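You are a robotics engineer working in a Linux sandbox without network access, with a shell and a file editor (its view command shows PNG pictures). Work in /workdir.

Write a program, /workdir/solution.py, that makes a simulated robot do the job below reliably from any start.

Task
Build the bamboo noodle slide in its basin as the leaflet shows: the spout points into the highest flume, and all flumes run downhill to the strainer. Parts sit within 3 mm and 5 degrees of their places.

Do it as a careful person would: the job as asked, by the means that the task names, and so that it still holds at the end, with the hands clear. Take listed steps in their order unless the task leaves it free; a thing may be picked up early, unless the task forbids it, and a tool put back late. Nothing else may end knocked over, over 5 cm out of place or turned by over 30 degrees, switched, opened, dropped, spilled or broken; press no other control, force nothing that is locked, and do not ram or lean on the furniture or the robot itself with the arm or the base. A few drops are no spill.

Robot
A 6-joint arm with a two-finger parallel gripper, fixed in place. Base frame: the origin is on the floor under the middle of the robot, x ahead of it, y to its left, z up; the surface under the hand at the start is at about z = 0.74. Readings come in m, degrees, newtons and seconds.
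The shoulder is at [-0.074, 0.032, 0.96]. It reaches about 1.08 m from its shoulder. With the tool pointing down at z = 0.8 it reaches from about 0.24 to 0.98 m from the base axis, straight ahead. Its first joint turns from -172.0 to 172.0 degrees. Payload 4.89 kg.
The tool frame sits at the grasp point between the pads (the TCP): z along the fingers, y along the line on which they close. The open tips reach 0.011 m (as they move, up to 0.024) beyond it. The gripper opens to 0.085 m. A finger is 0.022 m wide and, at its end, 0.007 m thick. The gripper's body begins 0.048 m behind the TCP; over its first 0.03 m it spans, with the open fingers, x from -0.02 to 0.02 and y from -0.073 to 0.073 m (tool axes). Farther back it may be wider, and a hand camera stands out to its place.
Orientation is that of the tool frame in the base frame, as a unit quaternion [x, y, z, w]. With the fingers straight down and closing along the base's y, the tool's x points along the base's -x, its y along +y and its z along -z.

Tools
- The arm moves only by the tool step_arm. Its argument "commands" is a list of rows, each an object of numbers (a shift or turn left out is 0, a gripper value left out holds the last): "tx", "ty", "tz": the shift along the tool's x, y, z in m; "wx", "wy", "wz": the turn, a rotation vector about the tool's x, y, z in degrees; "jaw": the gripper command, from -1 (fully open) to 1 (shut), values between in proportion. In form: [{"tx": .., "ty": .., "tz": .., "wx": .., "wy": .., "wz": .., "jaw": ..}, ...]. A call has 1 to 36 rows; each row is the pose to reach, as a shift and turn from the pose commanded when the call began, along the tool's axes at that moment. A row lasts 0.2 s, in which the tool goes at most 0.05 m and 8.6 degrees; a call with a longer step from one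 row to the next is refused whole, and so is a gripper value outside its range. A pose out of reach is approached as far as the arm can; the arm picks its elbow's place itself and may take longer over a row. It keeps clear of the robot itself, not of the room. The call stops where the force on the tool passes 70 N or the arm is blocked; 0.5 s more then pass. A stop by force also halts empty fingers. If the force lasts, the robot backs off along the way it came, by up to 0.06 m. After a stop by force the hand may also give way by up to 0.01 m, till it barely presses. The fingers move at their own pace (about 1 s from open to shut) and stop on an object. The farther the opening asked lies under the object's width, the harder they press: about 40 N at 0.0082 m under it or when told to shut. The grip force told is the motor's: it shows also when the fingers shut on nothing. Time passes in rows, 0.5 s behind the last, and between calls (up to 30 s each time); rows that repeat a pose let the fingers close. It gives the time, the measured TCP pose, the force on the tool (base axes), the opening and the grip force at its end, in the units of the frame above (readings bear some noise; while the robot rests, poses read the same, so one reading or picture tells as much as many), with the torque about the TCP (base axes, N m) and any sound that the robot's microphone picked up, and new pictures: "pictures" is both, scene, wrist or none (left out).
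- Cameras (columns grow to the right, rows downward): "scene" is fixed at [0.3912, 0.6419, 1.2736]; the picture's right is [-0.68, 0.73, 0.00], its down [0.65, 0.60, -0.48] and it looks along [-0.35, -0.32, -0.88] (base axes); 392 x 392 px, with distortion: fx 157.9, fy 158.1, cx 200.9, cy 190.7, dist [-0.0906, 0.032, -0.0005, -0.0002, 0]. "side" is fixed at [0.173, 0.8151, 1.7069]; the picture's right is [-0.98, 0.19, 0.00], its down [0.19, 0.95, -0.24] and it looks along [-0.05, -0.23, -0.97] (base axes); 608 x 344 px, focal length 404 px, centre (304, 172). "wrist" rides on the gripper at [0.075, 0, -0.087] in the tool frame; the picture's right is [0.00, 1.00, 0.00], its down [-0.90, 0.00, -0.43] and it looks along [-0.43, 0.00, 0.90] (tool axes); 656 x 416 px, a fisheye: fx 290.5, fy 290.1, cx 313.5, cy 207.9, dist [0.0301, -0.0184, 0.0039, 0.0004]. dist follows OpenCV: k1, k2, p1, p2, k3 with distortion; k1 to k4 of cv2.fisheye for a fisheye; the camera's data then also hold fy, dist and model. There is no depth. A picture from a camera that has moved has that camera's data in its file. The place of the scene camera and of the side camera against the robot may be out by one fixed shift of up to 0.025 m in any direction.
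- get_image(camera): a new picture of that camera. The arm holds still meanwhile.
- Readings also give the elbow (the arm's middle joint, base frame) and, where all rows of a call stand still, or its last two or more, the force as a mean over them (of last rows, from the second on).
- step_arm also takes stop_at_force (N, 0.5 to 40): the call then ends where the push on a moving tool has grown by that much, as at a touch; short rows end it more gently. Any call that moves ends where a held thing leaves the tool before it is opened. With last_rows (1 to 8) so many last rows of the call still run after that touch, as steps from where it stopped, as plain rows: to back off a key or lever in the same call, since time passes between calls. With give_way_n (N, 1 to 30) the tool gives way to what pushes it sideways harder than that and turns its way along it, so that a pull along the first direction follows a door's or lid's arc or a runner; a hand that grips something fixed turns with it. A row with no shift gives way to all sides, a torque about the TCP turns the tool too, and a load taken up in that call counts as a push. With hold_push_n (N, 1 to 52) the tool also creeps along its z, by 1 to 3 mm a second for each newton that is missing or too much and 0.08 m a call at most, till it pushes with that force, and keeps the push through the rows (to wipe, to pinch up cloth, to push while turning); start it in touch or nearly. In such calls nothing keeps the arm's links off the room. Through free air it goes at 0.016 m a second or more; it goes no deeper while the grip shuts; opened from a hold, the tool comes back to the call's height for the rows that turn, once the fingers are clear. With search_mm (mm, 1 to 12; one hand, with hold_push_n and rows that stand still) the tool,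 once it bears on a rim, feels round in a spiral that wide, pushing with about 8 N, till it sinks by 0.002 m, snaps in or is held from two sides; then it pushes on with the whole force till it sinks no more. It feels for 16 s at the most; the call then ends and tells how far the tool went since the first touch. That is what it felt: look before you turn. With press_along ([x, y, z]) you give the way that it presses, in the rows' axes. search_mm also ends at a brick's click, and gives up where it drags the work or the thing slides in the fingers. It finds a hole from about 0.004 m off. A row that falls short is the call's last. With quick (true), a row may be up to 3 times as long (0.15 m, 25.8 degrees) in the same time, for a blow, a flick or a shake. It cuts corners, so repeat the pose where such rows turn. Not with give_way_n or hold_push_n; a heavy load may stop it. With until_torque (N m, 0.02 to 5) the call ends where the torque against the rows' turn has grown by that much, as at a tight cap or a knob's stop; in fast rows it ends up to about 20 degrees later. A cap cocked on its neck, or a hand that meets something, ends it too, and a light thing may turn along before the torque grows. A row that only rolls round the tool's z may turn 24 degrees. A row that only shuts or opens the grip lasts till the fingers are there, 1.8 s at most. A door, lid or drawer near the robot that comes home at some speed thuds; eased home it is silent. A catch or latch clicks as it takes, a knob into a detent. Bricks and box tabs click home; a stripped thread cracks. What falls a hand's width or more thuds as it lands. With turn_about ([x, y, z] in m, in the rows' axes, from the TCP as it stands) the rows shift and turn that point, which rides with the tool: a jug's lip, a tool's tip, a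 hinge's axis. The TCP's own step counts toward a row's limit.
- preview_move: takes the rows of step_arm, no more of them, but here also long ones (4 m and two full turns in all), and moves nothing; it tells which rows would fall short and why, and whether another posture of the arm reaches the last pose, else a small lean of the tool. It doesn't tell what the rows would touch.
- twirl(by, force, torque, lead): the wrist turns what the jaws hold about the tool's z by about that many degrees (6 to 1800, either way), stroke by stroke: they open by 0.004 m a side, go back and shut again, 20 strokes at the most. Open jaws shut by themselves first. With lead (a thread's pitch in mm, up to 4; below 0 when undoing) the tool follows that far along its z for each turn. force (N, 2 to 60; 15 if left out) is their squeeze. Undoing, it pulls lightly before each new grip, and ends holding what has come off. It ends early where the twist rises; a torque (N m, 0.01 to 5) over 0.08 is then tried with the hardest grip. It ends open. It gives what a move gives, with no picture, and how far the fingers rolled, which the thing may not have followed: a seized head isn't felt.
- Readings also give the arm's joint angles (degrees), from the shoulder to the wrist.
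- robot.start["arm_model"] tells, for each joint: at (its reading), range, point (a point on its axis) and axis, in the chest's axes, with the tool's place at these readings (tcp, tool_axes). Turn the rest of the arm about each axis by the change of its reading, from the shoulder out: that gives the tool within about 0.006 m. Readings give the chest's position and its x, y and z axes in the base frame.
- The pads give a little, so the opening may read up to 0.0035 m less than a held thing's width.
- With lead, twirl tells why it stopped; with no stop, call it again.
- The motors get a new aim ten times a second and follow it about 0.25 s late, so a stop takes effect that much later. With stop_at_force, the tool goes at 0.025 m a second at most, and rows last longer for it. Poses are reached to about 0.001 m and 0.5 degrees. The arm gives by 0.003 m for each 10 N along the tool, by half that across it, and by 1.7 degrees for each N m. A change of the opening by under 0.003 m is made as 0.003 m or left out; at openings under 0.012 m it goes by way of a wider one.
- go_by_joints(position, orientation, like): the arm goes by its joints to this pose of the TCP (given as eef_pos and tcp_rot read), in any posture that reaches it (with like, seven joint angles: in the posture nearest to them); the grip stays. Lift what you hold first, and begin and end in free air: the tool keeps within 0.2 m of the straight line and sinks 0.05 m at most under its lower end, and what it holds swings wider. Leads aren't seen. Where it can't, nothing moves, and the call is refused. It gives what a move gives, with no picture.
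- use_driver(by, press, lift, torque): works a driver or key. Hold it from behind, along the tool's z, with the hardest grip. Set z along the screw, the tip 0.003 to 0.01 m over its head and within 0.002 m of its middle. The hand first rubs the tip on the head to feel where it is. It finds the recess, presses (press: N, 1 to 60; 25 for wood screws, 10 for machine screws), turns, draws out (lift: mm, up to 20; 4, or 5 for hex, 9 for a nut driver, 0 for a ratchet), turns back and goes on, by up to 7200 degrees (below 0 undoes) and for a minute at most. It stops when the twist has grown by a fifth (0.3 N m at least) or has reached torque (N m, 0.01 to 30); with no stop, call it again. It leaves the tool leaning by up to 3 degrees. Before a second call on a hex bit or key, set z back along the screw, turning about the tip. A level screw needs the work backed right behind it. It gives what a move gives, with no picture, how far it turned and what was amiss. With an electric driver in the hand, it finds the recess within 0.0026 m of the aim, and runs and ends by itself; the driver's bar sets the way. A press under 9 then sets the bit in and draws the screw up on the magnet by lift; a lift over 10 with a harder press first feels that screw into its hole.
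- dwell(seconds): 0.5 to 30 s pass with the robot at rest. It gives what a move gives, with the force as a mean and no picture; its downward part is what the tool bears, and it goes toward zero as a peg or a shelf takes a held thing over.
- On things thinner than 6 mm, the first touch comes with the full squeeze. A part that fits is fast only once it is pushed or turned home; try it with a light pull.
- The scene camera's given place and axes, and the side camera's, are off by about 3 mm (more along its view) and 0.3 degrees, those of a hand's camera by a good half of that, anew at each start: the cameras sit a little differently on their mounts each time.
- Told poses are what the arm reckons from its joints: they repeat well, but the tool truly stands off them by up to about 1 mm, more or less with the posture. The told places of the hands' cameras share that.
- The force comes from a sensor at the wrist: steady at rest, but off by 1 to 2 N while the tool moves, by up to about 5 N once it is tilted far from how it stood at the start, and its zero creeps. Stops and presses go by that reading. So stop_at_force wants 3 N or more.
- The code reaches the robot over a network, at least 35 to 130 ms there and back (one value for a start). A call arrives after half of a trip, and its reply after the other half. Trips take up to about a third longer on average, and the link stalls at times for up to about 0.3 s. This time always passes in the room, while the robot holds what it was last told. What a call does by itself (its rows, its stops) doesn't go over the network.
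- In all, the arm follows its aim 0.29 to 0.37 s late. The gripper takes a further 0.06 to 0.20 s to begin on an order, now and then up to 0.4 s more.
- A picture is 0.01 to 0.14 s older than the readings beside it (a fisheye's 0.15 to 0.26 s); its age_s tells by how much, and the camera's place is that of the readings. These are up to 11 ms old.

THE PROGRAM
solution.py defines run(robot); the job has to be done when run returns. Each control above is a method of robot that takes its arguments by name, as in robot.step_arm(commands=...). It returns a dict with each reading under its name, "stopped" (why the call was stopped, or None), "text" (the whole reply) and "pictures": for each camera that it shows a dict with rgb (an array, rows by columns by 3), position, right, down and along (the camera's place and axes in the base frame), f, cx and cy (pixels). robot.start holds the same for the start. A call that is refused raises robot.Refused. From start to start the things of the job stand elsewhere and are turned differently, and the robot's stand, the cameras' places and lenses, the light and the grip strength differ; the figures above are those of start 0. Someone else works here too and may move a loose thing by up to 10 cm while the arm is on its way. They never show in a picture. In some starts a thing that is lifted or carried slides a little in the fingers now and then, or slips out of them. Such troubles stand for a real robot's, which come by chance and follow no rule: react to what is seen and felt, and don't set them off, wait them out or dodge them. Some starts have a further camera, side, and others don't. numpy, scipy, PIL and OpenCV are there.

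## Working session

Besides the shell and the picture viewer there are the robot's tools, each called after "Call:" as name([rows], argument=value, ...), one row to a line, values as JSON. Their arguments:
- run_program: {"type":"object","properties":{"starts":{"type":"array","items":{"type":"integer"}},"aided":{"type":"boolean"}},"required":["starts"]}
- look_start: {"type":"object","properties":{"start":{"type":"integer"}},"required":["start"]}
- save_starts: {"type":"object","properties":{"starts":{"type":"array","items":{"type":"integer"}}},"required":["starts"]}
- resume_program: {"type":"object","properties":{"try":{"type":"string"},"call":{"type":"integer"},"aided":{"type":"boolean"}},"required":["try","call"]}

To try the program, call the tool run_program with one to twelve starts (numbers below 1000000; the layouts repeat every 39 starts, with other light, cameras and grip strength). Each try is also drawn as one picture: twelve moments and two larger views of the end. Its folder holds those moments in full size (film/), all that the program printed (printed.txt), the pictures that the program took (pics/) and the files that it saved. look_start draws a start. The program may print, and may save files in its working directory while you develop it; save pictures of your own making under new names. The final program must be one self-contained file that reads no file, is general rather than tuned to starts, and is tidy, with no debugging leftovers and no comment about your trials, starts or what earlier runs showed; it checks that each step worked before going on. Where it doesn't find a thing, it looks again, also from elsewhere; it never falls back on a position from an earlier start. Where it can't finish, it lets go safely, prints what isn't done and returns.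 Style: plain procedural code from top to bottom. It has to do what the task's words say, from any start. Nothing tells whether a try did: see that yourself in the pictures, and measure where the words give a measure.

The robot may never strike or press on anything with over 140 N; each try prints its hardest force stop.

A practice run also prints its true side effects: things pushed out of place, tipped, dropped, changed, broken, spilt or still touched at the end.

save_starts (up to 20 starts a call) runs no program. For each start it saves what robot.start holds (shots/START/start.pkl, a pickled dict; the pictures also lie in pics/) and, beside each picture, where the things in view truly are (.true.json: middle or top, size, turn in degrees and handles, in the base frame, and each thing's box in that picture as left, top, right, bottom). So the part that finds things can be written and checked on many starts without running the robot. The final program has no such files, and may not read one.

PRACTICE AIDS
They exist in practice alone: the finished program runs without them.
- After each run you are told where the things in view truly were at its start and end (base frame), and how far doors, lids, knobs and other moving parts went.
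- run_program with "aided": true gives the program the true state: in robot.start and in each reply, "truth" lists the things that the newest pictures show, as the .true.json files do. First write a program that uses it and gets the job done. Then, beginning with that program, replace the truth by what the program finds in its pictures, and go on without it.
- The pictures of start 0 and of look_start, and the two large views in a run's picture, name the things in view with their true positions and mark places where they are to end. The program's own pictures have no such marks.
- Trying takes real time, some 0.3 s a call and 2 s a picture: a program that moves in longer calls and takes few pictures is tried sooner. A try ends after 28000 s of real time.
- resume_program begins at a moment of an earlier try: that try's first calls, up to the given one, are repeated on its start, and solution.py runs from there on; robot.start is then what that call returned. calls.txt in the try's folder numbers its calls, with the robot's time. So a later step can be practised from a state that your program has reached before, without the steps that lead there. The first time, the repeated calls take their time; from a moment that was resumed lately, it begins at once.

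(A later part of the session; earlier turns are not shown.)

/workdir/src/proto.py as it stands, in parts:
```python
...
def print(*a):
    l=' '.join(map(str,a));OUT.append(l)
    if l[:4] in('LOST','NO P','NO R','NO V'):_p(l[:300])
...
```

```bash
cd /workdir; cat src/b_plan.py
```

```text
# ---------------------------------------------------------------- room for the hand
def tip_travel(width):
    """How far the fingertips have come forward at this opening."""
    return np.sqrt(0.0575 ** 2 - (width / 2 - 0.005) ** 2) - 0.0436


def hand_boxes(width):
    """Middles and half sizes of boxes that cover the hand, in the tool frame."""
    e, h = tip_travel(width), width / 2
    boxes = [(-0.020, 0.020, -0.040, 0.040, -0.100, -0.048), (-0.039, 0.039, -0.028, 0.028, -0.24, -0.085),
             (-0.028, 0.028, -0.039, 0.039, -0.24, -0.085), (0.030, 0.100, -0.020, 0.020, -0.135, -0.078),
             (-0.058, -0.030, -0.025, 0.025, -0.125, -0.078)]
    for x, inner, outer, back, front in ((0.011, h, h + 0.008, e - 0.005, e + 0.011),
                                         (0.011, h, h + 0.014, e - 0.027, e - 0.005),
                                         (0.020, h, h + 0.031, -0.055, e - 0.025),
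                                         (0.015, 0.030, 0.072, -0.097, -0.048)):
        boxes += [(-x, x, inner, outer, back, front), (-x, x, -outer, -inner, back, front)]
    boxes = np.array(boxes)
    return (boxes[:, 1::2] + boxes[:, ::2]) / 2, (boxes[:, 1::2] - boxes[:, ::2]) / 2


def balls(kind, T):
    """Rows of x, y, z and radius that cover a thing at the pose T."""
    if kind in POST_HEIGHT:
        rows = [(0, 0, z, POST_RADIUS) for z in np.arange(POST_HEIGHT[kind] - 0.002, 0.004, -0.007)]
    elif kind == "flume":
        rows = [(x, y, FLUME_RIM - x * FLUME_SLOPE - z, 0.008) for x in np.linspace(-0.069, 0.069, 15)
                for y, z in ((-0.014, 0.006), (0, 0.013), (0.014, 0.006))]
        rows += [(x, 0, 0.011, 0.013) for x in (-FLUME_FOOT, FLUME_FOOT)]
    elif kind == "spout cup":
        rows = [(*p, 0.008) for z in (0.007, 0.023, 0.039) for p in circle(0.013, z, 9)]
        rows += [(x, 0, 0.030 - 0.3 * x, 0.007) for x in (0.025, 0.035, 0.044)]
    elif kind == "strainer":
        rows = [(*p, 0.008) for z in (0.007, 0.027) for p in circle(0.021, z, 14)]
    elif kind == "basin":
        rows = [(x, y, 0.017, 0.005) for x in np.linspace(-0.128, 0.128, 33) for y in (-0.107, 0.107)]
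        rows += [(x, y, 0.017, 0.005) for x in (-0.129, 0.129) for y in np.linspace(-0.1, 0.1, 26)]
        rows += [(x, y, 0.014, 0.006) for x, y in BASIN_PEGS]
    elif kind == "leaflet":
        rows = [(x, 0.589 * s + 0.022, 0.808 * s - 0.016, 0.032) for x in np.linspace(-0.185, 0.185, 14)
                for s in np.linspace(0.02, 0.305, 11)]
    else:  # the robot's stand and foot
        rows = [(x, 0.080, -0.175, 0.03) for x in np.linspace(-0.15, 0.085, 9)]
        rows += [(0.085, y, -0.175, 0.03) for y in np.linspace(-0.2, 0.05, 9)]
        rows += [(0, 0, z, 0.08) for z in (-0.12, -0.06, 0.0)]
    rows = np.array(rows, float)
    rows[:, :3] = apply(T, rows[:, :3])
    return rows


def obstacles(world, without=None):
    things = world["parts"] + world["fixtures"]
    return np.vstack([balls(t["kind"], t["pose"]) for t in things if t is not without])


def arm_posture(world, poses):
    """For tool poses: whether the arm reaches them, its first and last joint, and points on its wrist."""
    z = poses[:, :3, 2]
    wrist = poses[:, :3, 3] - TOOL_LENGTH * z - world["shoulder"]
    radius = np.maximum(np.hypot(wrist[:, 0], wrist[:, 1]), ARM_OFFSET + 1e-6)
    first = np.arctan2(wrist[:, 1], wrist[:, 0]) - np.arcsin(ARM_OFFSET / radius)
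    out = np.stack([np.cos(first), np.sin(first), 0 * first], 1)
    side = np.cross(UP, out)
    link = np.cross(side, z)
    bend = np.linalg.norm(link, axis=1)
    link = unit(link)
    last = np.degrees(np.arctan2(-np.sum(link * poses[:, :3, 1], 1), np.sum(link * poses[:, :3, 0], 1)))
    forearm_end = wrist + WRIST_LINK * link - ARM_OFFSET * side
    ahead, reach = np.sum(forearm_end * out, 1), np.linalg.norm(forearm_end, axis=1)
    cosine = (UPPER_ARM ** 2 + reach ** 2 - FOREARM ** 2) / (2 * UPPER_ARM * reach)
    elbow = UPPER_ARM * np.sin(np.arctan2(ahead, forearm_end[:, 2]) - np.arccos(np.clip(cosine, -1, 1)))
    mast_ahead, mast_side = out[:, :2] @ MAST, side[:, :2] @ MAST
    mast_gap = np.hypot(np.maximum(np.minimum(elbow, 0) - mast_ahead, 0), mast_side - np.clip(mast_side, 0, 0.14))
    good = ((reach > 0.162) & (reach < 0.806) & (ahead > 0.06) & (np.abs(last) < 168)
            & (bend > 0.35) & (mast_gap > 0.116))
    joints = np.stack([wrist, wrist + WRIST_LINK * link, forearm_end], 1) + world["shoulder"]
    return good, np.degrees(first), last, joints


def clearance(world, poses, width, things, load=None):
    """The smallest gap between the things and the hand, the wrist or the load, for each tool pose."""
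    middle, half = hand_boxes(width)
    gaps = np.full(len(poses), 0.04)
    for i, (T, joints) in enumerate(zip(poses, arm_posture(world, poses)[3])):
        local = (things[:, :3] - T[:3, 3]) @ T[:3, :3]
        near = np.all(np.abs(local - (0.02, 0, -0.1)) < np.add((0.11, 0.10, 0.16), things[:, 3:]), axis=1)
        if near.any():
            d = np.abs(local[near, None] - middle) - half
            d = np.linalg.norm(np.maximum(d, 0), axis=2) + np.minimum(d.max(2), 0) - things[near, 3:]
            gaps[i] = min(gaps[i], d.min())
        d = np.linalg.norm(things[:, None, :3] - joints, axis=2) - things[:, 3:] - 0.065
        gaps[i] = min(gaps[i], d.min(), joints[:, 2].min() - 0.065 - world["table"])
        if load is not None:
            near = np.all((local > load[:, :3].min(0) - 0.08) & (local < load[:, :3].max(0) + 0.08), axis=1)
            if near.any():
                d = np.linalg.norm(local[near, None] - load[:, :3], axis=2) - things[near, 3:] - load[:, 3]
                gaps[i] = min(gaps[i], d.min())
    return gaps


def height_over_table(world, poses, width, load=None):
    middle, half = hand_boxes(width)
    up = poses[:, 2, :3]
    low = (up @ middle.T - np.abs(up) @ half.T).min(1)
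    if load is not None:
        low = np.minimum(low, (up @ load[:, :3].T - load[:, 3]).min(1))
    return poses[:, 2, 3] + low - world["table"]


# ---------------------------------------------------------------- routes
def to_state(world, T):
    """A tool pose as position, lean and turn, with the turn in the range of the last joint."""
    back = -T[:3, 2]
    lean = unit(np.cross(UP, back)) * angle_between(UP, back)
    yaw = heading(Rotation.from_rotvec(-lean, degrees=True).apply(T[:3, 0]))
    _, first, last, _ = arm_posture(world, T[None])
    near = 180 + first[0] - last[0]
    return np.r_[T[:3, 3], lean[:2], near + wrap(yaw - near)]


def to_poses(states):
    poses = np.tile(np.eye(4), (len(states), 1, 1))
    lean = Rotation.from_rotvec(states[:, 3:6] * (1, 1, 0), degrees=True).as_matrix()
    poses[:, :3, :3], poses[:, :3, 3] = lean @ spin(states[:, 5]) @ FINGERS_DOWN, states[:, :3]
    return poses


def between(a, b, step, step_turn, ease=False):
    """Tool poses on the way from state a (left out) to state b."""
    d = b - a
    n = int(np.ceil(max(np.linalg.norm(d[:3]) / step, (np.hypot(d[3], d[4]) + abs(d[5])) / step_turn, 1)))
    t = np.arange(1, n + 1) / n
    return to_poses(a + np.outer(t * t * (3 - 2 * t) if ease else t, d))


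def find_route(world, start, goal, width, things, load=None):
    """States that lead up, across and down from one tool pose to another, or None."""
    margin = 0.015
    a, b = to_state(world, start), to_state(world, goal)
    at_ends = np.minimum(clearance(world, np.array([start, goal]), width, things, load) - 0.001, margin)
    needs = (at_ends[0], margin, at_ends[1])
    rng = np.random.default_rng(0)
    low, high = sorted((a[2], b[2]))
    for z in np.r_[np.arange(low, high, 0.02), np.arange(high, max(high + 0.01, 1.16), 0.015)]:
        checks = 0
        for k in range(25):
            via = np.array([a, b])
            via[:, 2] = np.maximum(via[:, 2], z)
            via[:, :2] += rng.normal(0, 0.005 * k, (2, 2)) * (rng.random((2, 1)) < 0.7)
            path = [a, *via, b]
            legs = {i: between(path[i], path[i + 1], 0.015, 8) for i in (1, 0, 2)
                    if np.abs(path[i + 1] - path[i]).max() > 1e-6}
            if not all(arm_posture(world, leg)[0].all() for leg in legs.values()):
                continue
            if 1 in legs and height_over_table(world, legs[1], width, load).min() < 0.010:
                break
            if all(clearance(world, leg[part::4], width, things, load).min(initial=1) >= needs[i]
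                   for part in range(4) for i, leg in legs.items()):
                return [a] + [path[i + 1] for i in sorted(legs)]
            checks += 1
            if k == 0 or checks == 3:
                break
    return None


# ---------------------------------------------------------------- grasps
def grasps(kind):
    """Tool poses in the frame of an upright part, and how awkward each is."""
    around, leans, rolls, shifts = range(0, 360, 10), (0, 12, -12, 24, -24), (0,), [(0, 0)]
    if kind in POST_HEIGHT:
        height, leans = max(POST_HEIGHT[kind] - 0.014, 0.025), leans + (36, -36)
        shifts += [(0, 0.008)] if kind != "short post" else []
    elif kind == "flume":
        height, around, rolls = FLUME_RIM + 0.003, (0, 180), (0, 8, -8)
        shifts += [(x, -x * FLUME_SLOPE) for x in (0.015, -0.015, 0.03, -0.03)]
    elif kind == "spout cup":
        height, around = 0.038, (0, 180, 20, -20, 160, -160, 40, -40, 140, -140)
    else:
        height = 0.032
    yaw, lean, roll, x, z = np.array([(y, l, r, *s) for y in around for l in leans for r in rolls for s in shifts]).T
    holds = np.tile(np.eye(4), (len(yaw), 1, 1))
    holds[:, :3, :3] = spin(yaw) @ turn((0, 1, 0), lean) @ turn((1, 0, 0), roll) @ FINGERS_DOWN
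    pads = tip_travel(WIDTH[kind]) - 0.008
    holds[:, :3, 3] = np.stack([x, 0 * x, height + z], 1) - pads * holds[:, :3, 2]
    return holds, 0.15 * np.abs(lean) + 0.5 * np.abs(roll) + 150 * np.hypot(x, z)


def step_pose(world, step):
    _, xy, z, yaw = STEPS[step]
    return world["basin"]["pose"] @ frame((*xy, BASIN_FLOOR + z), spin(yaw or 0))


def plan_transfer(world, part, goals):
    """The best tool poses to take a part and to set it down at one of the goals, or None."""
    kind, width = part["kind"], WIDTH[part["kind"]]
    things = obstacles(world, part)
    holds, awkward = grasps(kind)
    picks = part["pose"] @ holds
    good, _, last, _ = arm_posture(world, picks)
    good &= height_over_table(world, picks, width) > 0.003
    gaps = np.zeros(len(picks))
    gaps[good] = clearance(world, picks[good], width + 0.016, things)
    scores = 1000 * np.minimum(gaps, 0.010) - awkward - 0.005 * np.abs(last)
    plans = []
    for i in [i for i in np.argsort(-scores) if gaps[i] > 0.002][:70]:
        places = goals @ holds[i]
        reached, _, last_there, _ = arm_posture(world, places)
        if reached.any():
            places, last_there = places[reached], last_there[reached]
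            room = clearance(world, places, width + 0.010, things)
            value = 1000 * np.minimum(room, 0.008) - 0.005 * np.abs(last_there - last[i])
            j = np.argmax(value)
            if room[j] > 0.002:
                plans.append({"part": part, "pick": picks[i], "place": places[j], "score": scores[i] + value[j], "gaps": (gaps[i], room[j])})
    for plan in sorted(plans, key=lambda plan: -plan["score"]):
        load = balls(kind, np.linalg.inv(plan["pick"]) @ part["pose"])
        if find_route(world, shifted(plan["pick"], 0.015 * UP), shifted(plan["place"], 0.02 * UP), width, things, load):
            return plan
    return None
```

```bash
cd /workdir; cat src/c_move.py src/proto.py; cat vis.py tab2.py t_plan.py
```

```text
# ---------------------------------------------------------------- moving
def take_in(world, reply):
    world["reply"] = reply
    world["tool"] = frame(reply["eef_pos"], Rotation.from_quat(reply["tcp_rot"]).as_matrix())
    world["opening"] = reply["gripper_width"]


def send(robot, world, poses, opening=None, picture=False, **options):
    """Runs through tool poses, one a row.  True where it got to the last one."""
    for first in range(0, len(poses), 20):
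        chunk = poses[first:first + 20]
        rows = []
        for T in np.linalg.inv(world["aim"]) @ np.array(chunk):
            values = np.r_[T[:3, 3], Rotation.from_matrix(T[:3, :3]).as_rotvec(degrees=True)]
            rows.append(dict(zip(("tx", "ty", "tz", "wx", "wy", "wz"), values.tolist())))
            if opening is not None:
                rows[-1]["jaw"] = float(np.clip(1 - 2 * opening / OPEN, -1, 1))
        if picture and first + 20 >= len(poses):
            options["pictures"] = "wrist"
        reply = robot.step_arm(commands=rows, **options)
        take_in(world, reply)
        off = np.linalg.inv(chunk[-1]) @ world["tool"]
        arrived = (not reply["stopped"] and "out of reach" not in reply["text"]
                   and np.linalg.norm(off[:3, 3]) < 0.004 and np.trace(off[:3, :3]) > 2.999)
        world["aim"] = chunk[-1] if arrived and "hold_push_n" not in options else world["tool"]
        if not arrived:
            return False
    return True


def glide(robot, world, goal, **options):
    """A straight, eased move."""
    poses = between(to_state(world, world["aim"]), to_state(world, goal), 0.02, 5.2, ease=True)
    return send(robot, world, [*poses, goal, goal], **options)


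def travel(robot, world, goal, opening=None, picture=False):
    """Goes to a tool pose by a way that keeps the hand and its load clear."""
    held = world["held"]
    load = balls(held["kind"], world["in hand"]) if held else None
    width = max(world["opening"], opening or 0)
    route = find_route(world, world["aim"], goal, width, obstacles(world, held), load)
    if route is None:
        return False
    step = 0.022 if held else 0.032
    poses = [T for a, b in zip(route, route[1:]) for T in between(a, b, step, 5.2, ease=True)]
    return send(robot, world, poses + [goal, goal], opening, picture)


def set_opening(robot, world, opening):
    send(robot, world, [world["aim"]], opening)

import pickle
LOG=[];TAG=[''];_p=print;OUT=[]
def print(*a):
    l=' '.join(map(str,a));OUT.append(l)
    if l[:4] in('LOST','NO P','NO R','NO V'):_p(l[:300])
NAMES={'short':'short post','medium':'medium post','tall':'tall post','riser':'riser','flume':'flume','cup':'spout cup','strainer':'strainer','basin':'basin','leaflet':'leaflet'}
def conv(t):
    k=[v for n,v in NAMES.items() if n in t['name']][0]
    R=spin(t['yaw']);p=np.array(t['centre']);p[2]=t['foot_top_z'][0]
    if k=='spout cup':p=p-R[:,0]*.0145
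    if k=='leaflet':p=p-R[:,1]*.0965
    return dict(kind=k,pose=frame(p,R),tilt=t['tilt'])
_take=take_in
def take_in(world,o):
    _take(world,o);o['tag']=TAG[0];LOG.append(o)
    extra=[l for l in o['text'].split('\n') if l.split(':')[0] not in('time_s','eef_pos','tcp_rot','ft_force','ft_torque','gripper_width','grip_force','joint angles','elbow','chest position','chest axes','mean force',"joints allow a turn about the tool's z of")]
    print('%3d %.1f'%(len(LOG)-1,o['time_s']),TAG[0],o['eef_pos'],'F',o['ft_force'],'w',o['gripper_width'],o['grip_force'],extra or '')
    if o.get('pictures') and 'parts' in world:
        new=[conv(t) for t in o['truth']]
        for k in {t['kind'] for t in new}:
            A=[t for t in world['parts']+world['fixtures'] if t['kind']==k];B=[t for t in new if t['kind']==k]
            while B and A:
                d,i,j=min((np.linalg.norm(a['pose'][:3,3]-b['pose'][:3,3]),i,j) for i,a in enumerate(A) for j,b in enumerate(B))
                a=A.pop(i);b=B.pop(j)
                if (d>.002 or b['tilt']>1) and a is not world['held']: print('   MOVED',k,np.round(a['pose'][:3,3],3),np.round((b['pose']-a['pose'])[:3,3]*1000,1),'tilt',b['tilt'])
                if a is world['held']:
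                    print('   INHAND',np.round((b['pose']-world['tool']@world['in hand'])[:3,3]*1000,1),'tilt',b['tilt'])
                a.update(b)
def run(robot):
    try: main(robot)
    finally: pickle.dump(LOG,open('log.pkl','wb'));open('dbg.txt','w').write('\n'.join(OUT))
def main(robot):
    st=robot.start;LOG.clear();OUT.clear()
    w=dict(shoulder=np.array(st['chest position'])+st['arm_model']['point'][0],table=.74,held=None)
    take_in(w,st);w['aim']=w['tool']
    T=[conv(t) for t in st['truth']]
    w['basin']=[t for t in T if t['kind']=='basin'][0]
    w['parts']=[t for t in T if t['kind'] in WIDTH]
    B=w['basin']['pose'];y=heading(B[:3,0]);y=y if wrap(y)<0 else y+180
    L=[t for t in T if t['kind']=='leaflet'] or [dict(kind='leaflet',pose=frame(B[:3,3]+spin(y)[:,1]*.135,spin(y)))]
    w['fixtures']=[w['basin'],L[0],dict(kind='stand',pose=frame(w['shoulder']))]
    TAG[0]='survey'
    for a,b,dy,z in((0,.0,0,.34),(.15,.06,0,.30),(-.16,.02,0,.3),(0,0,-70,.17),(0,0,0,.17),(0,0,90,.17)):
        if not travel(robot,w,frame(B[:3,3]+spin(y)@(a,b,z),spin(y-90+dy)@FINGERS_DOWN),picture=True):print('NO VIEW')
    for i,(k,_,_,yaw) in enumerate(STEPS):
        for attempt in range(3):
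            G=step_pose(w,i);goals=np.array([G@frame(R=spin(a)) for a in (range(0,360,15) if yaw is None else [0])])
            C=[c for c in [plan_transfer(w,p,goals) for p in w['parts'] if p['kind']==k and 'done' not in p] if c]
            if not C: print('NO PLAN',k);return
            c=max(C,key=lambda c:c['score']);t=c['part'];was=t['pose'].copy()
            print('STEP',i,k,np.round(c['gaps'],4),round(angle_between(-c['pick'][:3,2],UP)))
            TAG[0]='pre '+k
            for h in (.06,.04,.025):
                if travel(robot,w,shifted(c['pick'],UP*h),WIDTH[k]+.016,picture=True):break
            else: print('NO ROUTE');return
            if np.linalg.norm(t['pose'][:3,3]-was[:3,3])<.002:break
        TAG[0]='down';glide(robot,w,c['pick'])
        TAG[0]='grip';set_opening(robot,w,0)
        w['held']=t;w['in hand']=np.linalg.inv(c['pick'])@t['pose']
        TAG[0]='lift';good=glide(robot,w,shifted(c['pick'],UP*.015))
        place=shifted(c['place'],(step_pose(w,i)-G)[:3,3])
        TAG[0]='carry '+k
        good=good and travel(robot,w,shifted(place,UP*.02),picture=True)
        if not good or w['opening']<WIDTH[k]-.008:
            TAG[0]='lost';w['held']=None
            send(robot,w,[w['aim']]*8,picture=True)
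            glide(robot,w,shifted(w['aim'],UP*.1),opening=OPEN,picture=True)
            print('LOST',i,k,[t for t in w['reply']['truth'] if conv(t)['kind']==k]);return
        TAG[0]='insert'
        send(robot,w,[shifted(place,UP*z) for z in np.arange(.018,-.006,-.002)],stop_at_force=8)
        print('   d',np.round((w['tool']-place)[:3,3]*1000,1))
        TAG[0]='press'
        send(robot,w,[w['aim']]*6,hold_push_n=20,press_along=(-w['aim'][2,:3]).tolist())
        print('   d',np.round((w['tool']-place)[:3,3]*1000,1))
        TAG[0]='release'
        set_opening(robot,w,WIDTH[k]+.010)
        t['pose']=step_pose(w,i);t['done']=True;w['held']=None
        TAG[0]='after '+k
        glide(robot,w,shifted(w['aim'],UP*.06),picture=True)
    TAG[0]='end'
    travel(robot,w,frame(B[:3,3]+UP*.33,spin(y-90)@FINGERS_DOWN),OPEN,picture=True)
import numpy as np, cv2, pickle
def project(c,P):
    P=np.asarray(P,float); d=P-c['position']
    x=d@c['right'];y=d@c['down'];z=d@c['along']
    fy=c.get('fy',c['f'])
    if c.get('model')=='fisheye':
        r=np.hypot(x,y)+1e-12; t=np.arctan2(r,z); k=c['dist']; t2=t*t
        s=t*(1+t2*(k[0]+t2*(k[1]+t2*(k[2]+t2*k[3]))))/r
        return np.stack([c['cx']+c['f']*x*s,c['cy']+fy*y*s],-1)
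    x=x/z;y=y/z
    if 'dist' in c:
        k1,k2,p1,p2,k3=c['dist']; r2=x*x+y*y; s=1+r2*(k1+r2*(k2+r2*k3))
        x,y=x*s+2*p1*x*y+p2*(r2+2*x*x),y*s+p1*(r2+2*y*y)+2*p2*x*y
    return np.stack([c['cx']+c['f']*x,c['cy']+fy*y],-1)
def rectify(c,o,u,v,w,h,res):
    a,b=np.meshgrid(np.arange(w)*res,np.arange(h)*res)
    P=np.asarray(o)+a[...,None]*np.asarray(u)+b[...,None]*np.asarray(v)
    m=project(c,P).astype(np.float32)
    return cv2.remap(c['rgb'],m[...,0],m[...,1],cv2.INTER_CUBIC),m
def grid(im,o1,o2,res,s1=1,s2=1,step=0.01):
    im=im.copy();h,w=im.shape[:2]
    for k in range(-300,300):
        x=int(round((k*step-o1)*s1/res)); y=int(round((k*step-o2)*s2/res))
        if 0<=x<w: im[:,x]=(im[:,x]*0.7+np.array([255,0,255])*0.3); cv2.putText(im,str(int(round(k*step*1000))),(x+2,12),0,0.35,(255,0,0))
        if 0<=y<h: im[y]=(im[y]*0.7+np.array([255,0,255])*0.3); cv2.putText(im,str(int(round(k*step*1000))),(2,y-2),0,0.35,(255,0,0))
    return im
import pickle,json,glob,numpy as np
import sys
def things(s):
    T={}
    for f in sorted(glob.glob(f'shots/{s}/pics/*.true.json')):
        for t in json.load(open(f))['things']:
            T[(t['name'],tuple(t['centre']))]=t
    return list(T.values())
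if __name__=='__main__':
  for s in range(39):
    T=things(s)
    out=[]
    for t in sorted(T,key=lambda t:t['name']):
        n=t['name']
        if 'flume' in n or 'cup' in n or 'strainer' in n:
            out.append('%s(%.2f,%.2f,%d,t%d)'%(n.split()[-1][:3],t['centre'][0],t['centre'][1],t['yaw'],t['tilt']))
    P=np.array([t['centre'][:2] for t in T if 'post' in t['name'] or 'riser' in t['name']])
    D=np.linalg.norm(P[:,None]-P[None],axis=2)+np.eye(len(P))*9
    r=[np.hypot(*t['centre'][:2]) for t in T if 'leaf' not in t['name']]
    print(s,' '.join(out),'minpost %.3f'%D.min(),'r %.2f %.2f'%(min(r),max(r)))
  print({(t['name'],tuple(t['size']),tuple(t['foot_top_z']),t['tilt']) for s in range(39) for t in things(s)})
import sys,time
for f in('a_model','b_plan'): exec(open(f'src/{f}.py').read())
from tab2 import things as truth
NAMES={'short':'short post','medium':'medium post','tall':'tall post','riser':'riser','flume':'flume','cup':'spout cup','strainer':'strainer','basin':'basin','leaflet':'leaflet'}
def conv(t):
    k=[v for n,v in NAMES.items() if n in t['name']][0]
    R=spin(t['yaw']);p=np.array(t['centre']);p[2]=t['foot_top_z'][0]
    if k=='spout cup':p=p-R[:,0]*.0145
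    if k=='leaflet':p=p-R[:,1]*.0965
    return dict(kind=k,pose=frame(p,R))
def mkworld(T):
    T=[conv(t) for t in T]
    w=dict(shoulder=np.array([.06,0,.96]),table=.74)
    w['basin']=[t for t in T if t['kind']=='basin'][0]
    w['parts']=[t for t in T if t['kind'] in WIDTH]
    L=[t for t in T if t['kind']=='leaflet']
    if not L:
        B=w['basin']['pose'];y=heading(B[:3,0]);y=y if wrap(y)<0 else y+180
        L=[dict(kind='leaflet',pose=frame(B[:3,3]+spin(y)[:,1]*.135,spin(y)))]
    w['fixtures']=[w['basin'],L[0],dict(kind='stand',pose=frame(w['shoulder']))]
    return w
if __name__=='__main__':
  for s in range(39):
    w=mkworld(truth(s));t0=time.time();out=[]
    for i,(k,_,_,yaw) in enumerate(STEPS):
        G=step_pose(w,i);goals=np.array([G@frame(R=spin(a)) for a in (range(0,360,15) if yaw is None else [0])])
        C=[plan_transfer(w,p,goals) for p in w['parts'] if p['kind']==k and 'done' not in p]
        C=[c for c in C if c]
        if not C:
            out.append(k[:3]+' FAIL');p=[p for p in w['parts'] if p['kind']==k and 'done' not in p][0]
        else:
            c=max(C,key=lambda c:c['score']);p=c['part']
            out.append('%s %d/%d/%d'%(k[:2],c['gaps'][0]*1000,c['gaps'][1]*1000,round(angle_between(-c['pick'][:3,2],UP))))
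        p['pose']=G;p['done']=1
    print(s,' '.join(out),'%.1fs'%(time.time()-t0),flush=True)
```

```bash
cd /workdir; cat mont.py; cat > dump.py <<'E'
import pickle,sys,cv2,numpy as np
def load(run): return pickle.load(open(f'runs/{run}/log.pkl','rb'))
def pics(run): return [o for o in load(run) if o.get('pictures') and 'wrist' in o['pictures']]
def sheet(ims,cols,name,scale=1):
    ims=[cv2.resize(i,None,fx=scale,fy=scale,interpolation=cv2.INTER_AREA if scale<1 else cv2.INTER_CUBIC) for i in ims]
    h=max(i.shape[0] for i in ims);w=max(i.shape[1] for i in ims)
    S=np.zeros((h*((len(ims)+cols-1)//cols),w*cols,3),np.uint8)
    for k,i in enumerate(ims):
        if i.ndim==2:i=np.dstack([i]*3)
        S[k//cols*h:k//cols*h+i.shape[0],k%cols*w:k%cols*w+i.shape[1]]=i
    cv2.imwrite(name,S[...,::-1])
if __name__=='__main__':
    P=pics(sys.argv[1]);idx=[int(a) for a in sys.argv[2].split(',')]
    print([(i,P[i]['tag']) for i in idx])
    sheet([P[i]['pictures']['wrist']['rgb'] for i in idx],int(sys.argv[3]),'v/s.png',float(sys.argv[4]) if len(sys.argv)>4 else 1)
E
python -c "
from dump import *
P=pics('007_start0');print([(i,p['tag']) for i,p in enumerate(P)]);print({k:(v if k!='rgb' else v.shape) for k,v in P[3]['pictures']['wrist'].items()}); print(P[3]['truth'][0])"; python dump.py 007_start0 0,1,2,3,4,5 2 1.3
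```

```text
import pickle,numpy as np,sys
from PIL import Image,ImageDraw
cam=sys.argv[1]; ss=[int(a) for a in sys.argv[3:]]
ims=[]
for s in ss:
    st=pickle.load(open(f'shots/{s}/start.pkl','rb'))
    im=Image.fromarray(st['pictures'][cam]['rgb']); ImageDraw.Draw(im).text((3,3),str(s),fill=(255,0,0)); ims.append(im)
W=max(i.width for i in ims);H=max(i.height for i in ims)
n=3
M=Image.new('RGB',(W*n,H*((len(ims)+n-1)//n)))
for k,i in enumerate(ims): M.paste(i,((k%n)*W,(k//n)*H))
M.save(sys.argv[2])
[(0, ''), (1, 'survey'), (2, 'survey'), (3, 'survey'), (4, 'survey'), (5, 'survey'), (6, 'survey'), (7, 'pre strainer'), (8, 'carry strainer'), (9, 'after strainer'), (10, 'pre short post'), (11, 'carry short post'), (12, 'after short post'), (13, 'pre short post'), (14, 'carry short post'), (15, 'after short post'), (16, 'pre flume'), (17, 'carry flume'), (18, 'after flume'), (19, 'pre medium post'), (20, 'carry medium post'), (21, 'after medium post'), (22, 'pre medium post'), (23, 'carry medium post'), (24, 'after medium post'), (25, 'pre flume'), (26, 'carry flume'), (27, 'after flume'), (28, 'pre tall post'), (29, 'carry tall post'), (30, 'after tall post'), (31, 'pre tall post'), (32, 'carry tall post'), (33, 'after tall post'), (34, 'pre flume'), (35, 'carry flume'), (36, 'after flume'), (37, 'pre riser'), (38, 'carry riser'), (39, 'after riser'), (40, 'pre spout cup'), (41, 'carry spout cup'), (42, 'after spout cup'), (43, 'end')]
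{'position': array([0.1961, 0.7219, 1.1262]), 'right': array([-5.0e-04,  1.0e+00, -1.4e-03]), 'down': array([0.9031, 0.0011, 0.4295]), 'along': array([ 0.4295, -0.001 , -0.9031]), 'f': 290.5, 'cx': 313.5, 'cy': 207.9, 'fy': 290.1, 'dist': array([ 0.0301, -0.0184,  0.0039,  0.0004]), 'model': 'fisheye', 'age_s': 0.223, 'rgb': (416, 656, 3)}
{'name': 'somen slide basin', 'centre': [0.252, 0.562, 0.75], 'size': [0.258, 0.214, 0.021], 'yaw': -90.0, 'tilt': 0, 'foot_top_z': [0.74, 0.761]}
[(0, ''), (1, 'survey'), (2, 'survey'), (3, 'survey'), (4, 'survey'), (5, 'survey')]
```

View /workdir/v/s.png

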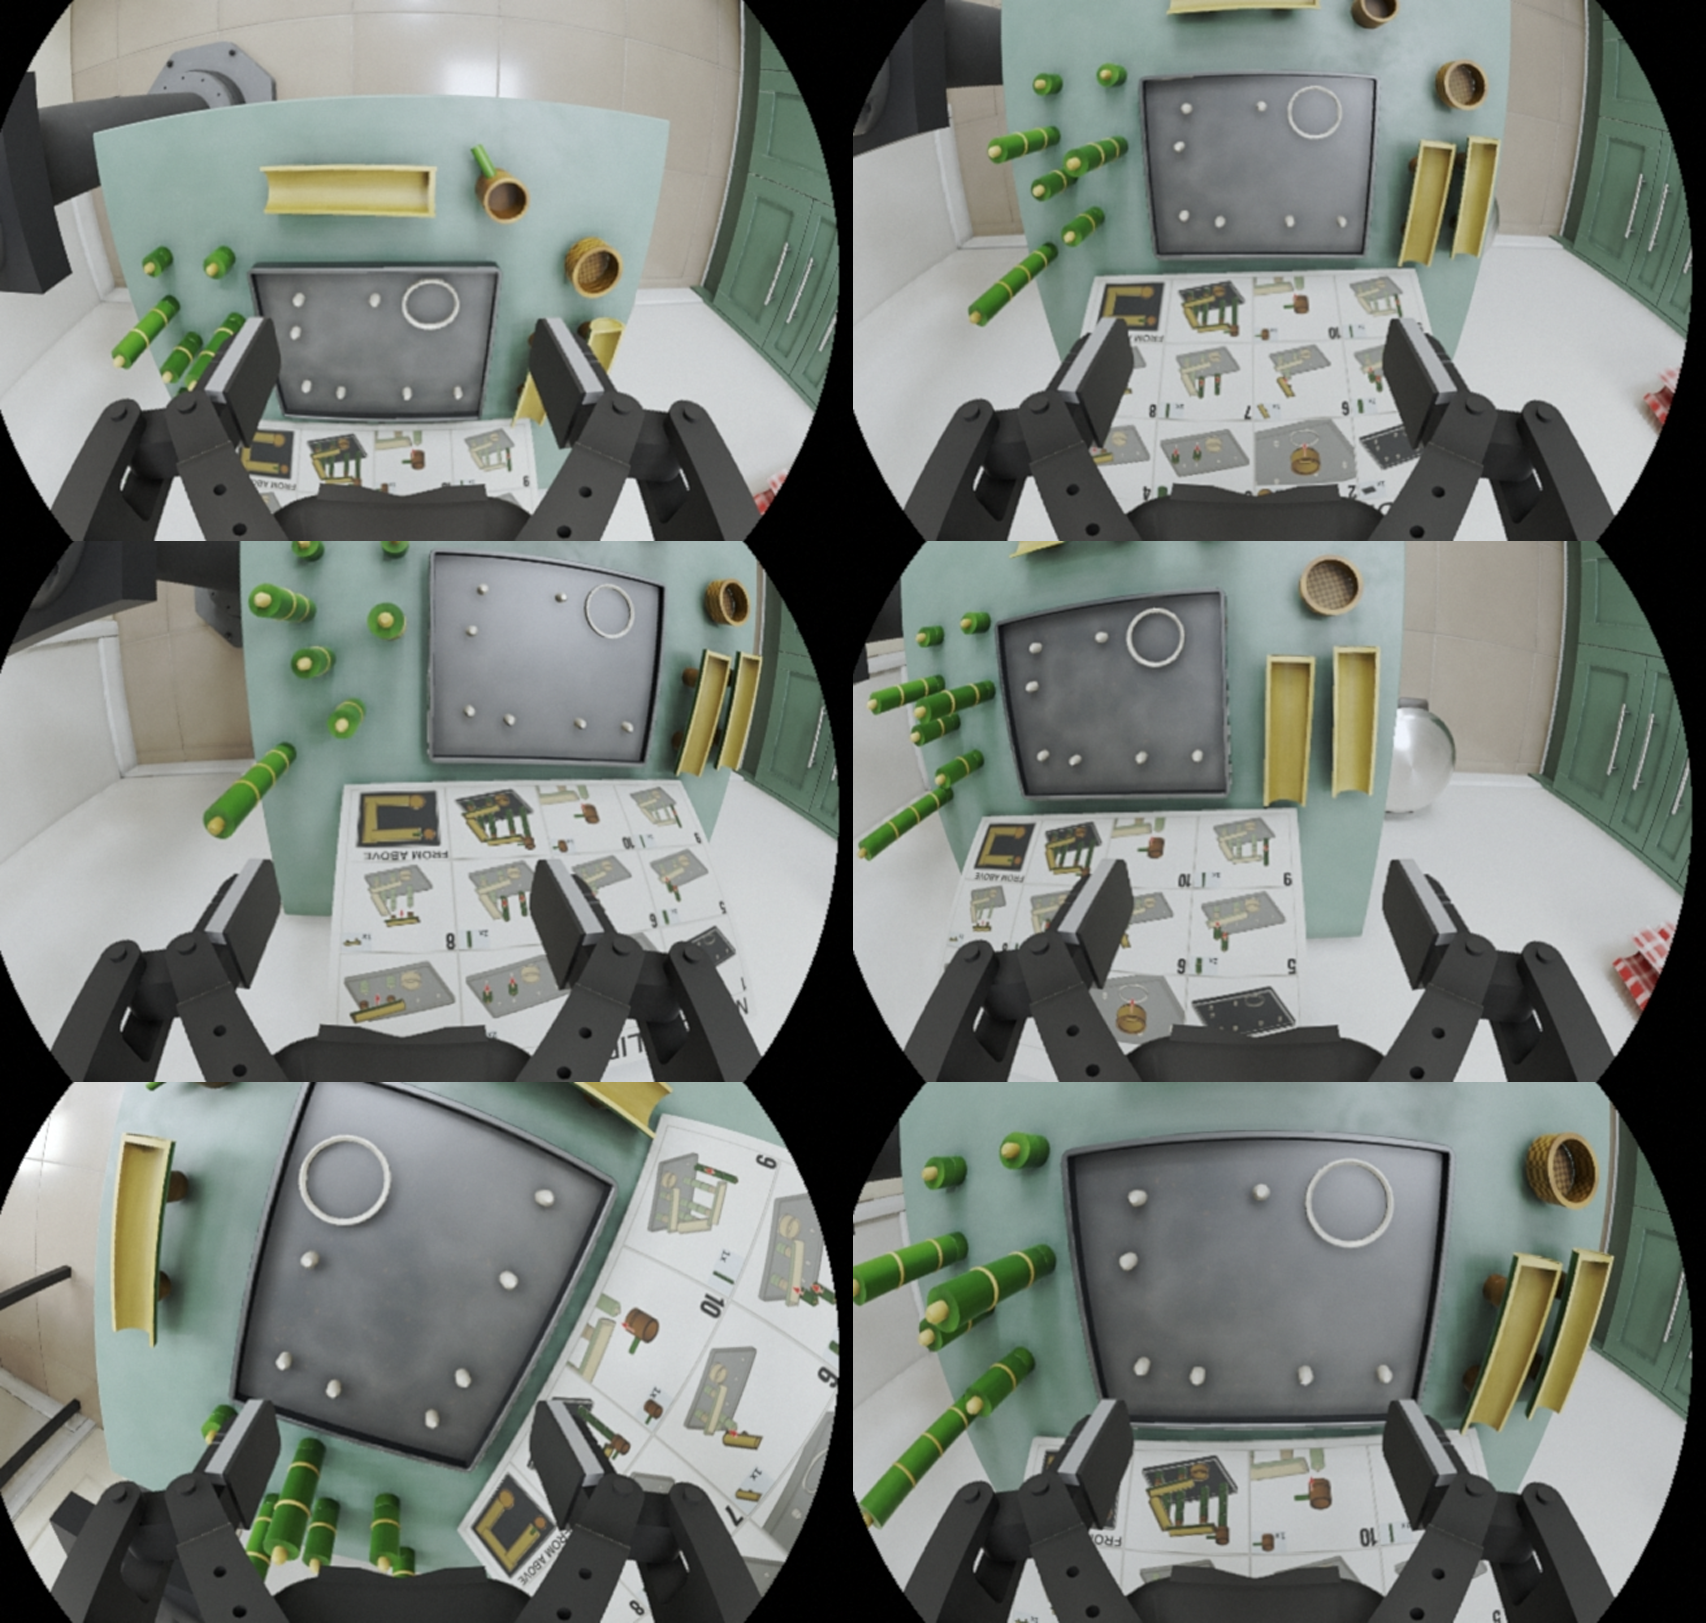

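```bash
cd /workdir; python dump.py 007_start0 7,8,10,11,16,17,28,29,37,38,40,41 3 1
```

```text
[(7, 'pre strainer'), (8, 'carry strainer'), (10, 'pre short post'), (11, 'carry short post'), (16, 'pre flume'), (17, 'carry flume'), (28, 'pre tall post'), (29, 'carry tall post'), (37, 'pre riser'), (38, 'carry riser'), (40, 'pre spout cup'), (41, 'carry spout cup')]
```

View /workdir/v/s.png

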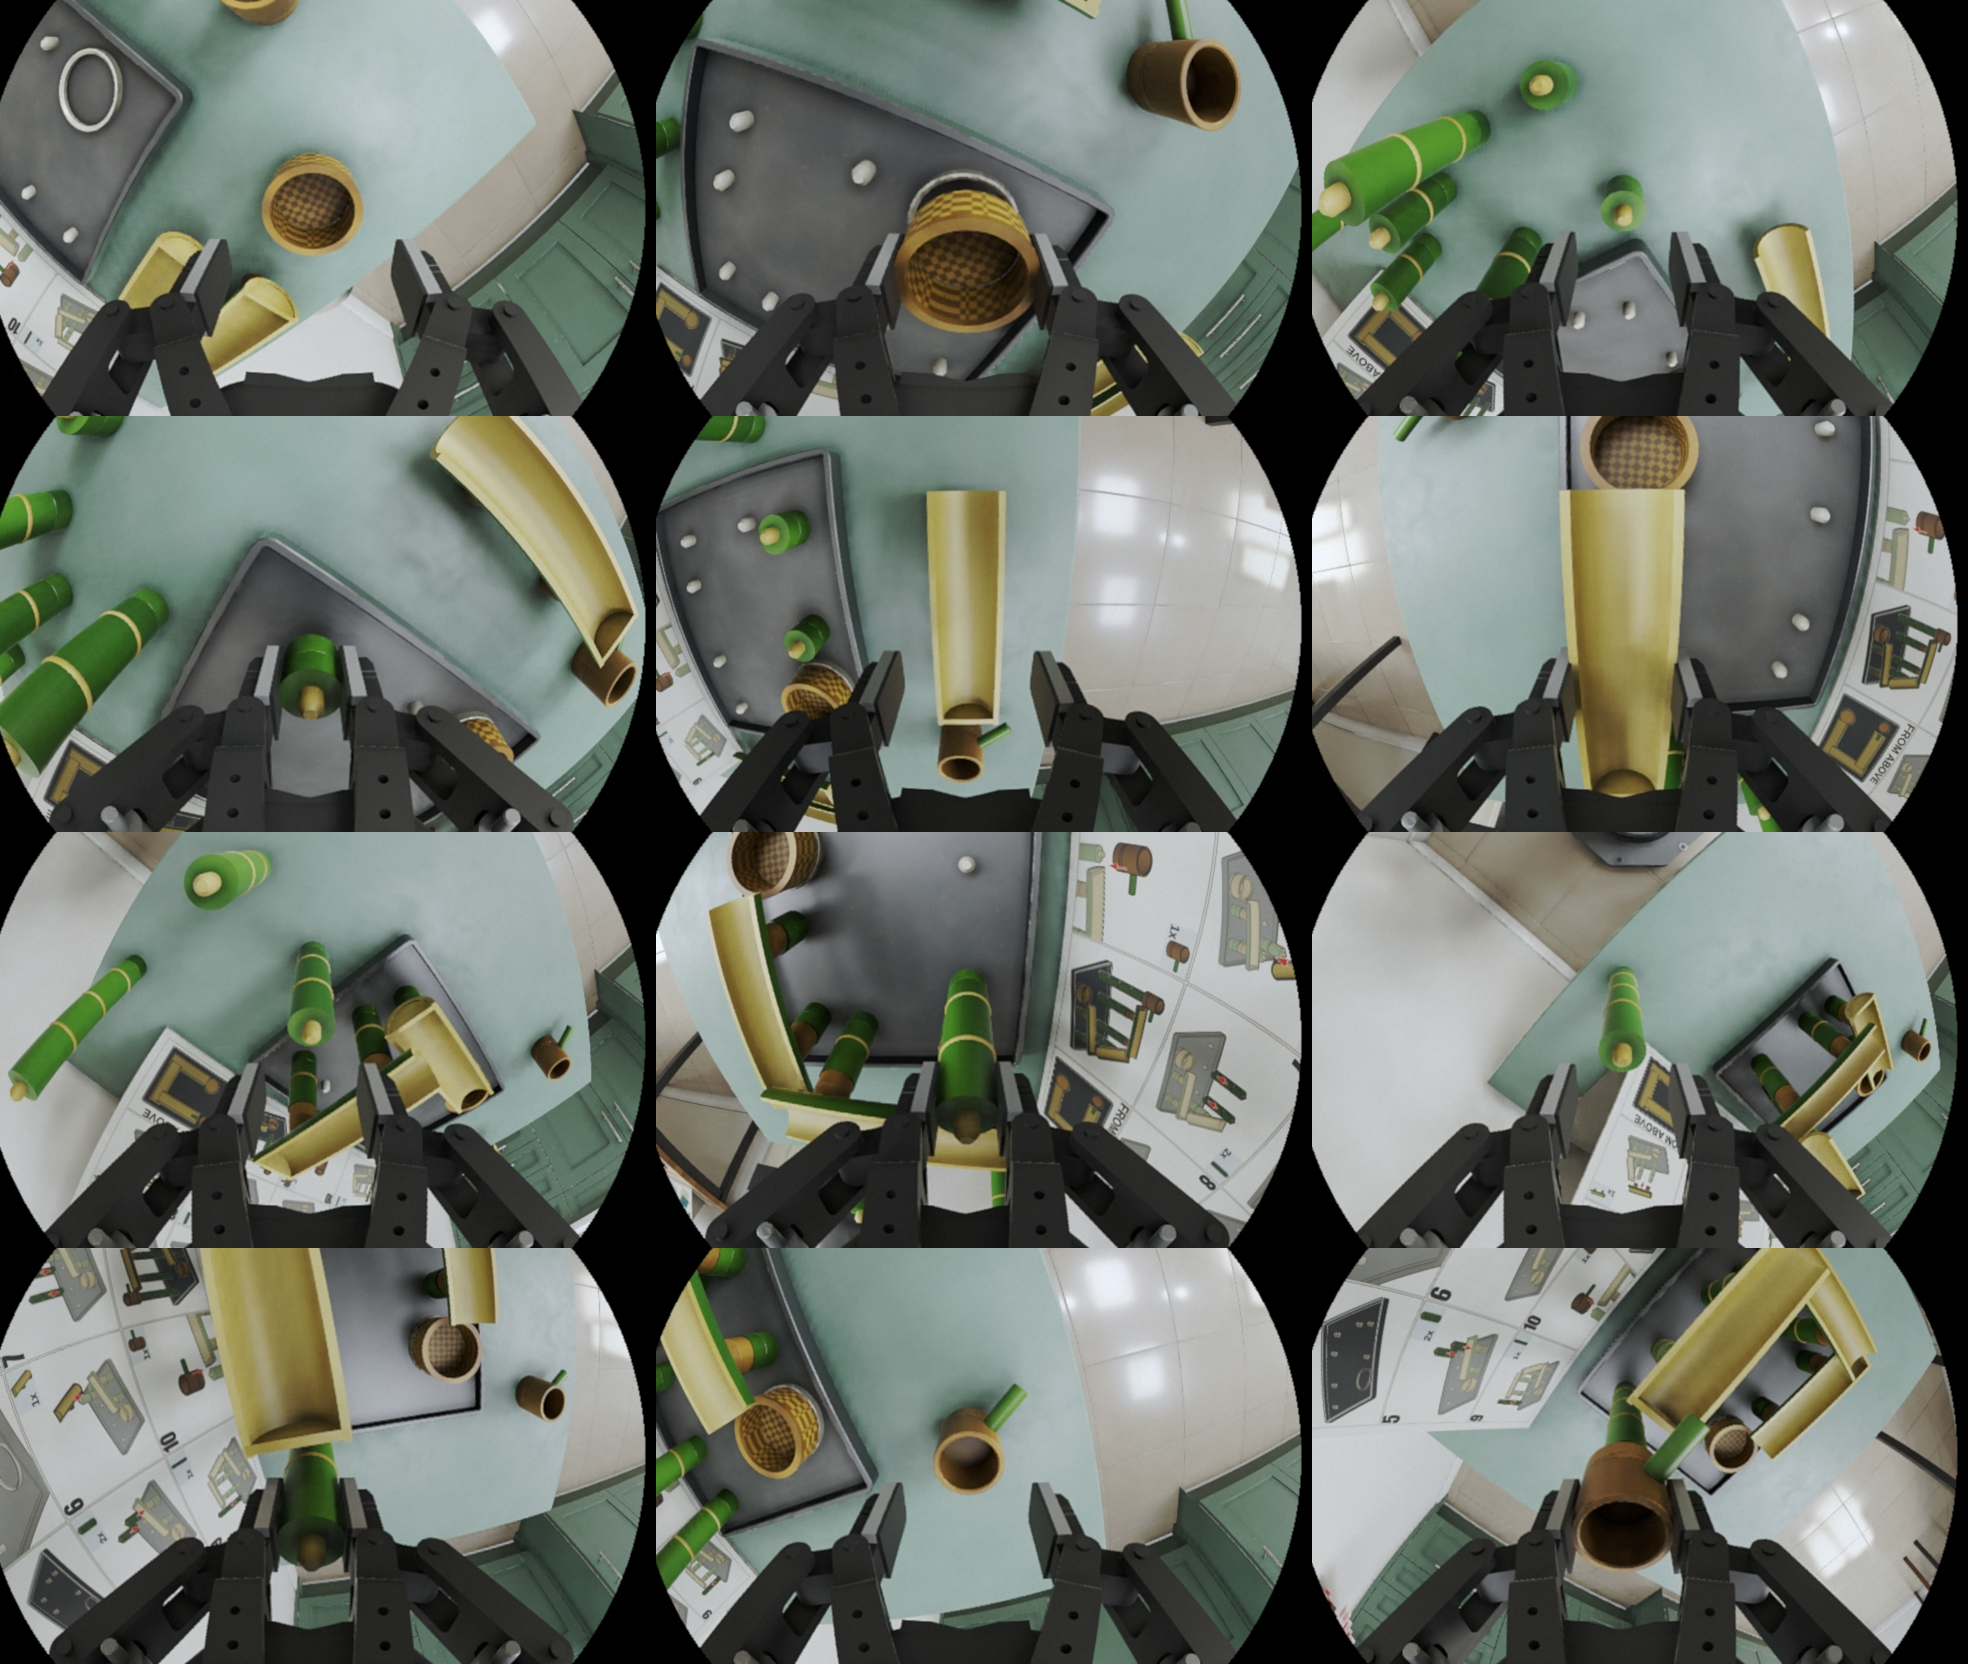

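```bash
cd /workdir; python -c "
from dump import *
P=pics('004_start0');print([(i,p.get('tag'),p['eef_pos']) for i,p in enumerate(P)])
sheet([p['pictures']['wrist']['rgb'] for p in P],4,'v/s.png',.7)"
```

```text
[(0, None, [0.4092, 0.5555, 1.0482]), (1, None, [0.527, 0.6961, 1.0238]), (2, None, [0.5271, 0.6012, 1.0244]), (3, None, [0.5275, 0.5112, 1.0244]), (4, None, [0.5274, 0.4162, 1.0244]), (5, None, [0.4748, 0.696, 0.951]), (6, None, [0.4748, 0.6009, 0.9514]), (7, None, [0.4745, 0.5112, 0.9515]), (8, None, [0.4744, 0.4161, 0.9514]), (9, None, [0.4339, 0.6964, 0.8948]), (10, None, [0.4342, 0.6013, 0.8951]), (11, None, [0.4339, 0.5114, 0.8947]), (12, None, [0.4337, 0.4162, 0.894]), (13, None, [0.2502, 0.5601, 0.9999]), (14, None, [0.2799, 0.5599, 0.8803]), (15, None, [0.2502, 0.5598, 0.8204]), (16, None, [0.1304, 0.5449, 0.8303]), (17, None, [0.1301, 0.6798, 0.8302]), (18, None, [0.2004, 0.7898, 0.8302]), (19, None, [0.3399, 0.7896, 0.85]), (20, None, [0.1999, 0.3597, 0.9501]), (21, None, [0.0201, 0.5451, 0.8403]), (22, None, [-0.0002, 0.6797, 0.8403]), (23, None, [0.0203, 0.5447, 0.8104]), (24, None, [0.0002, 0.6794, 0.8101])]
```

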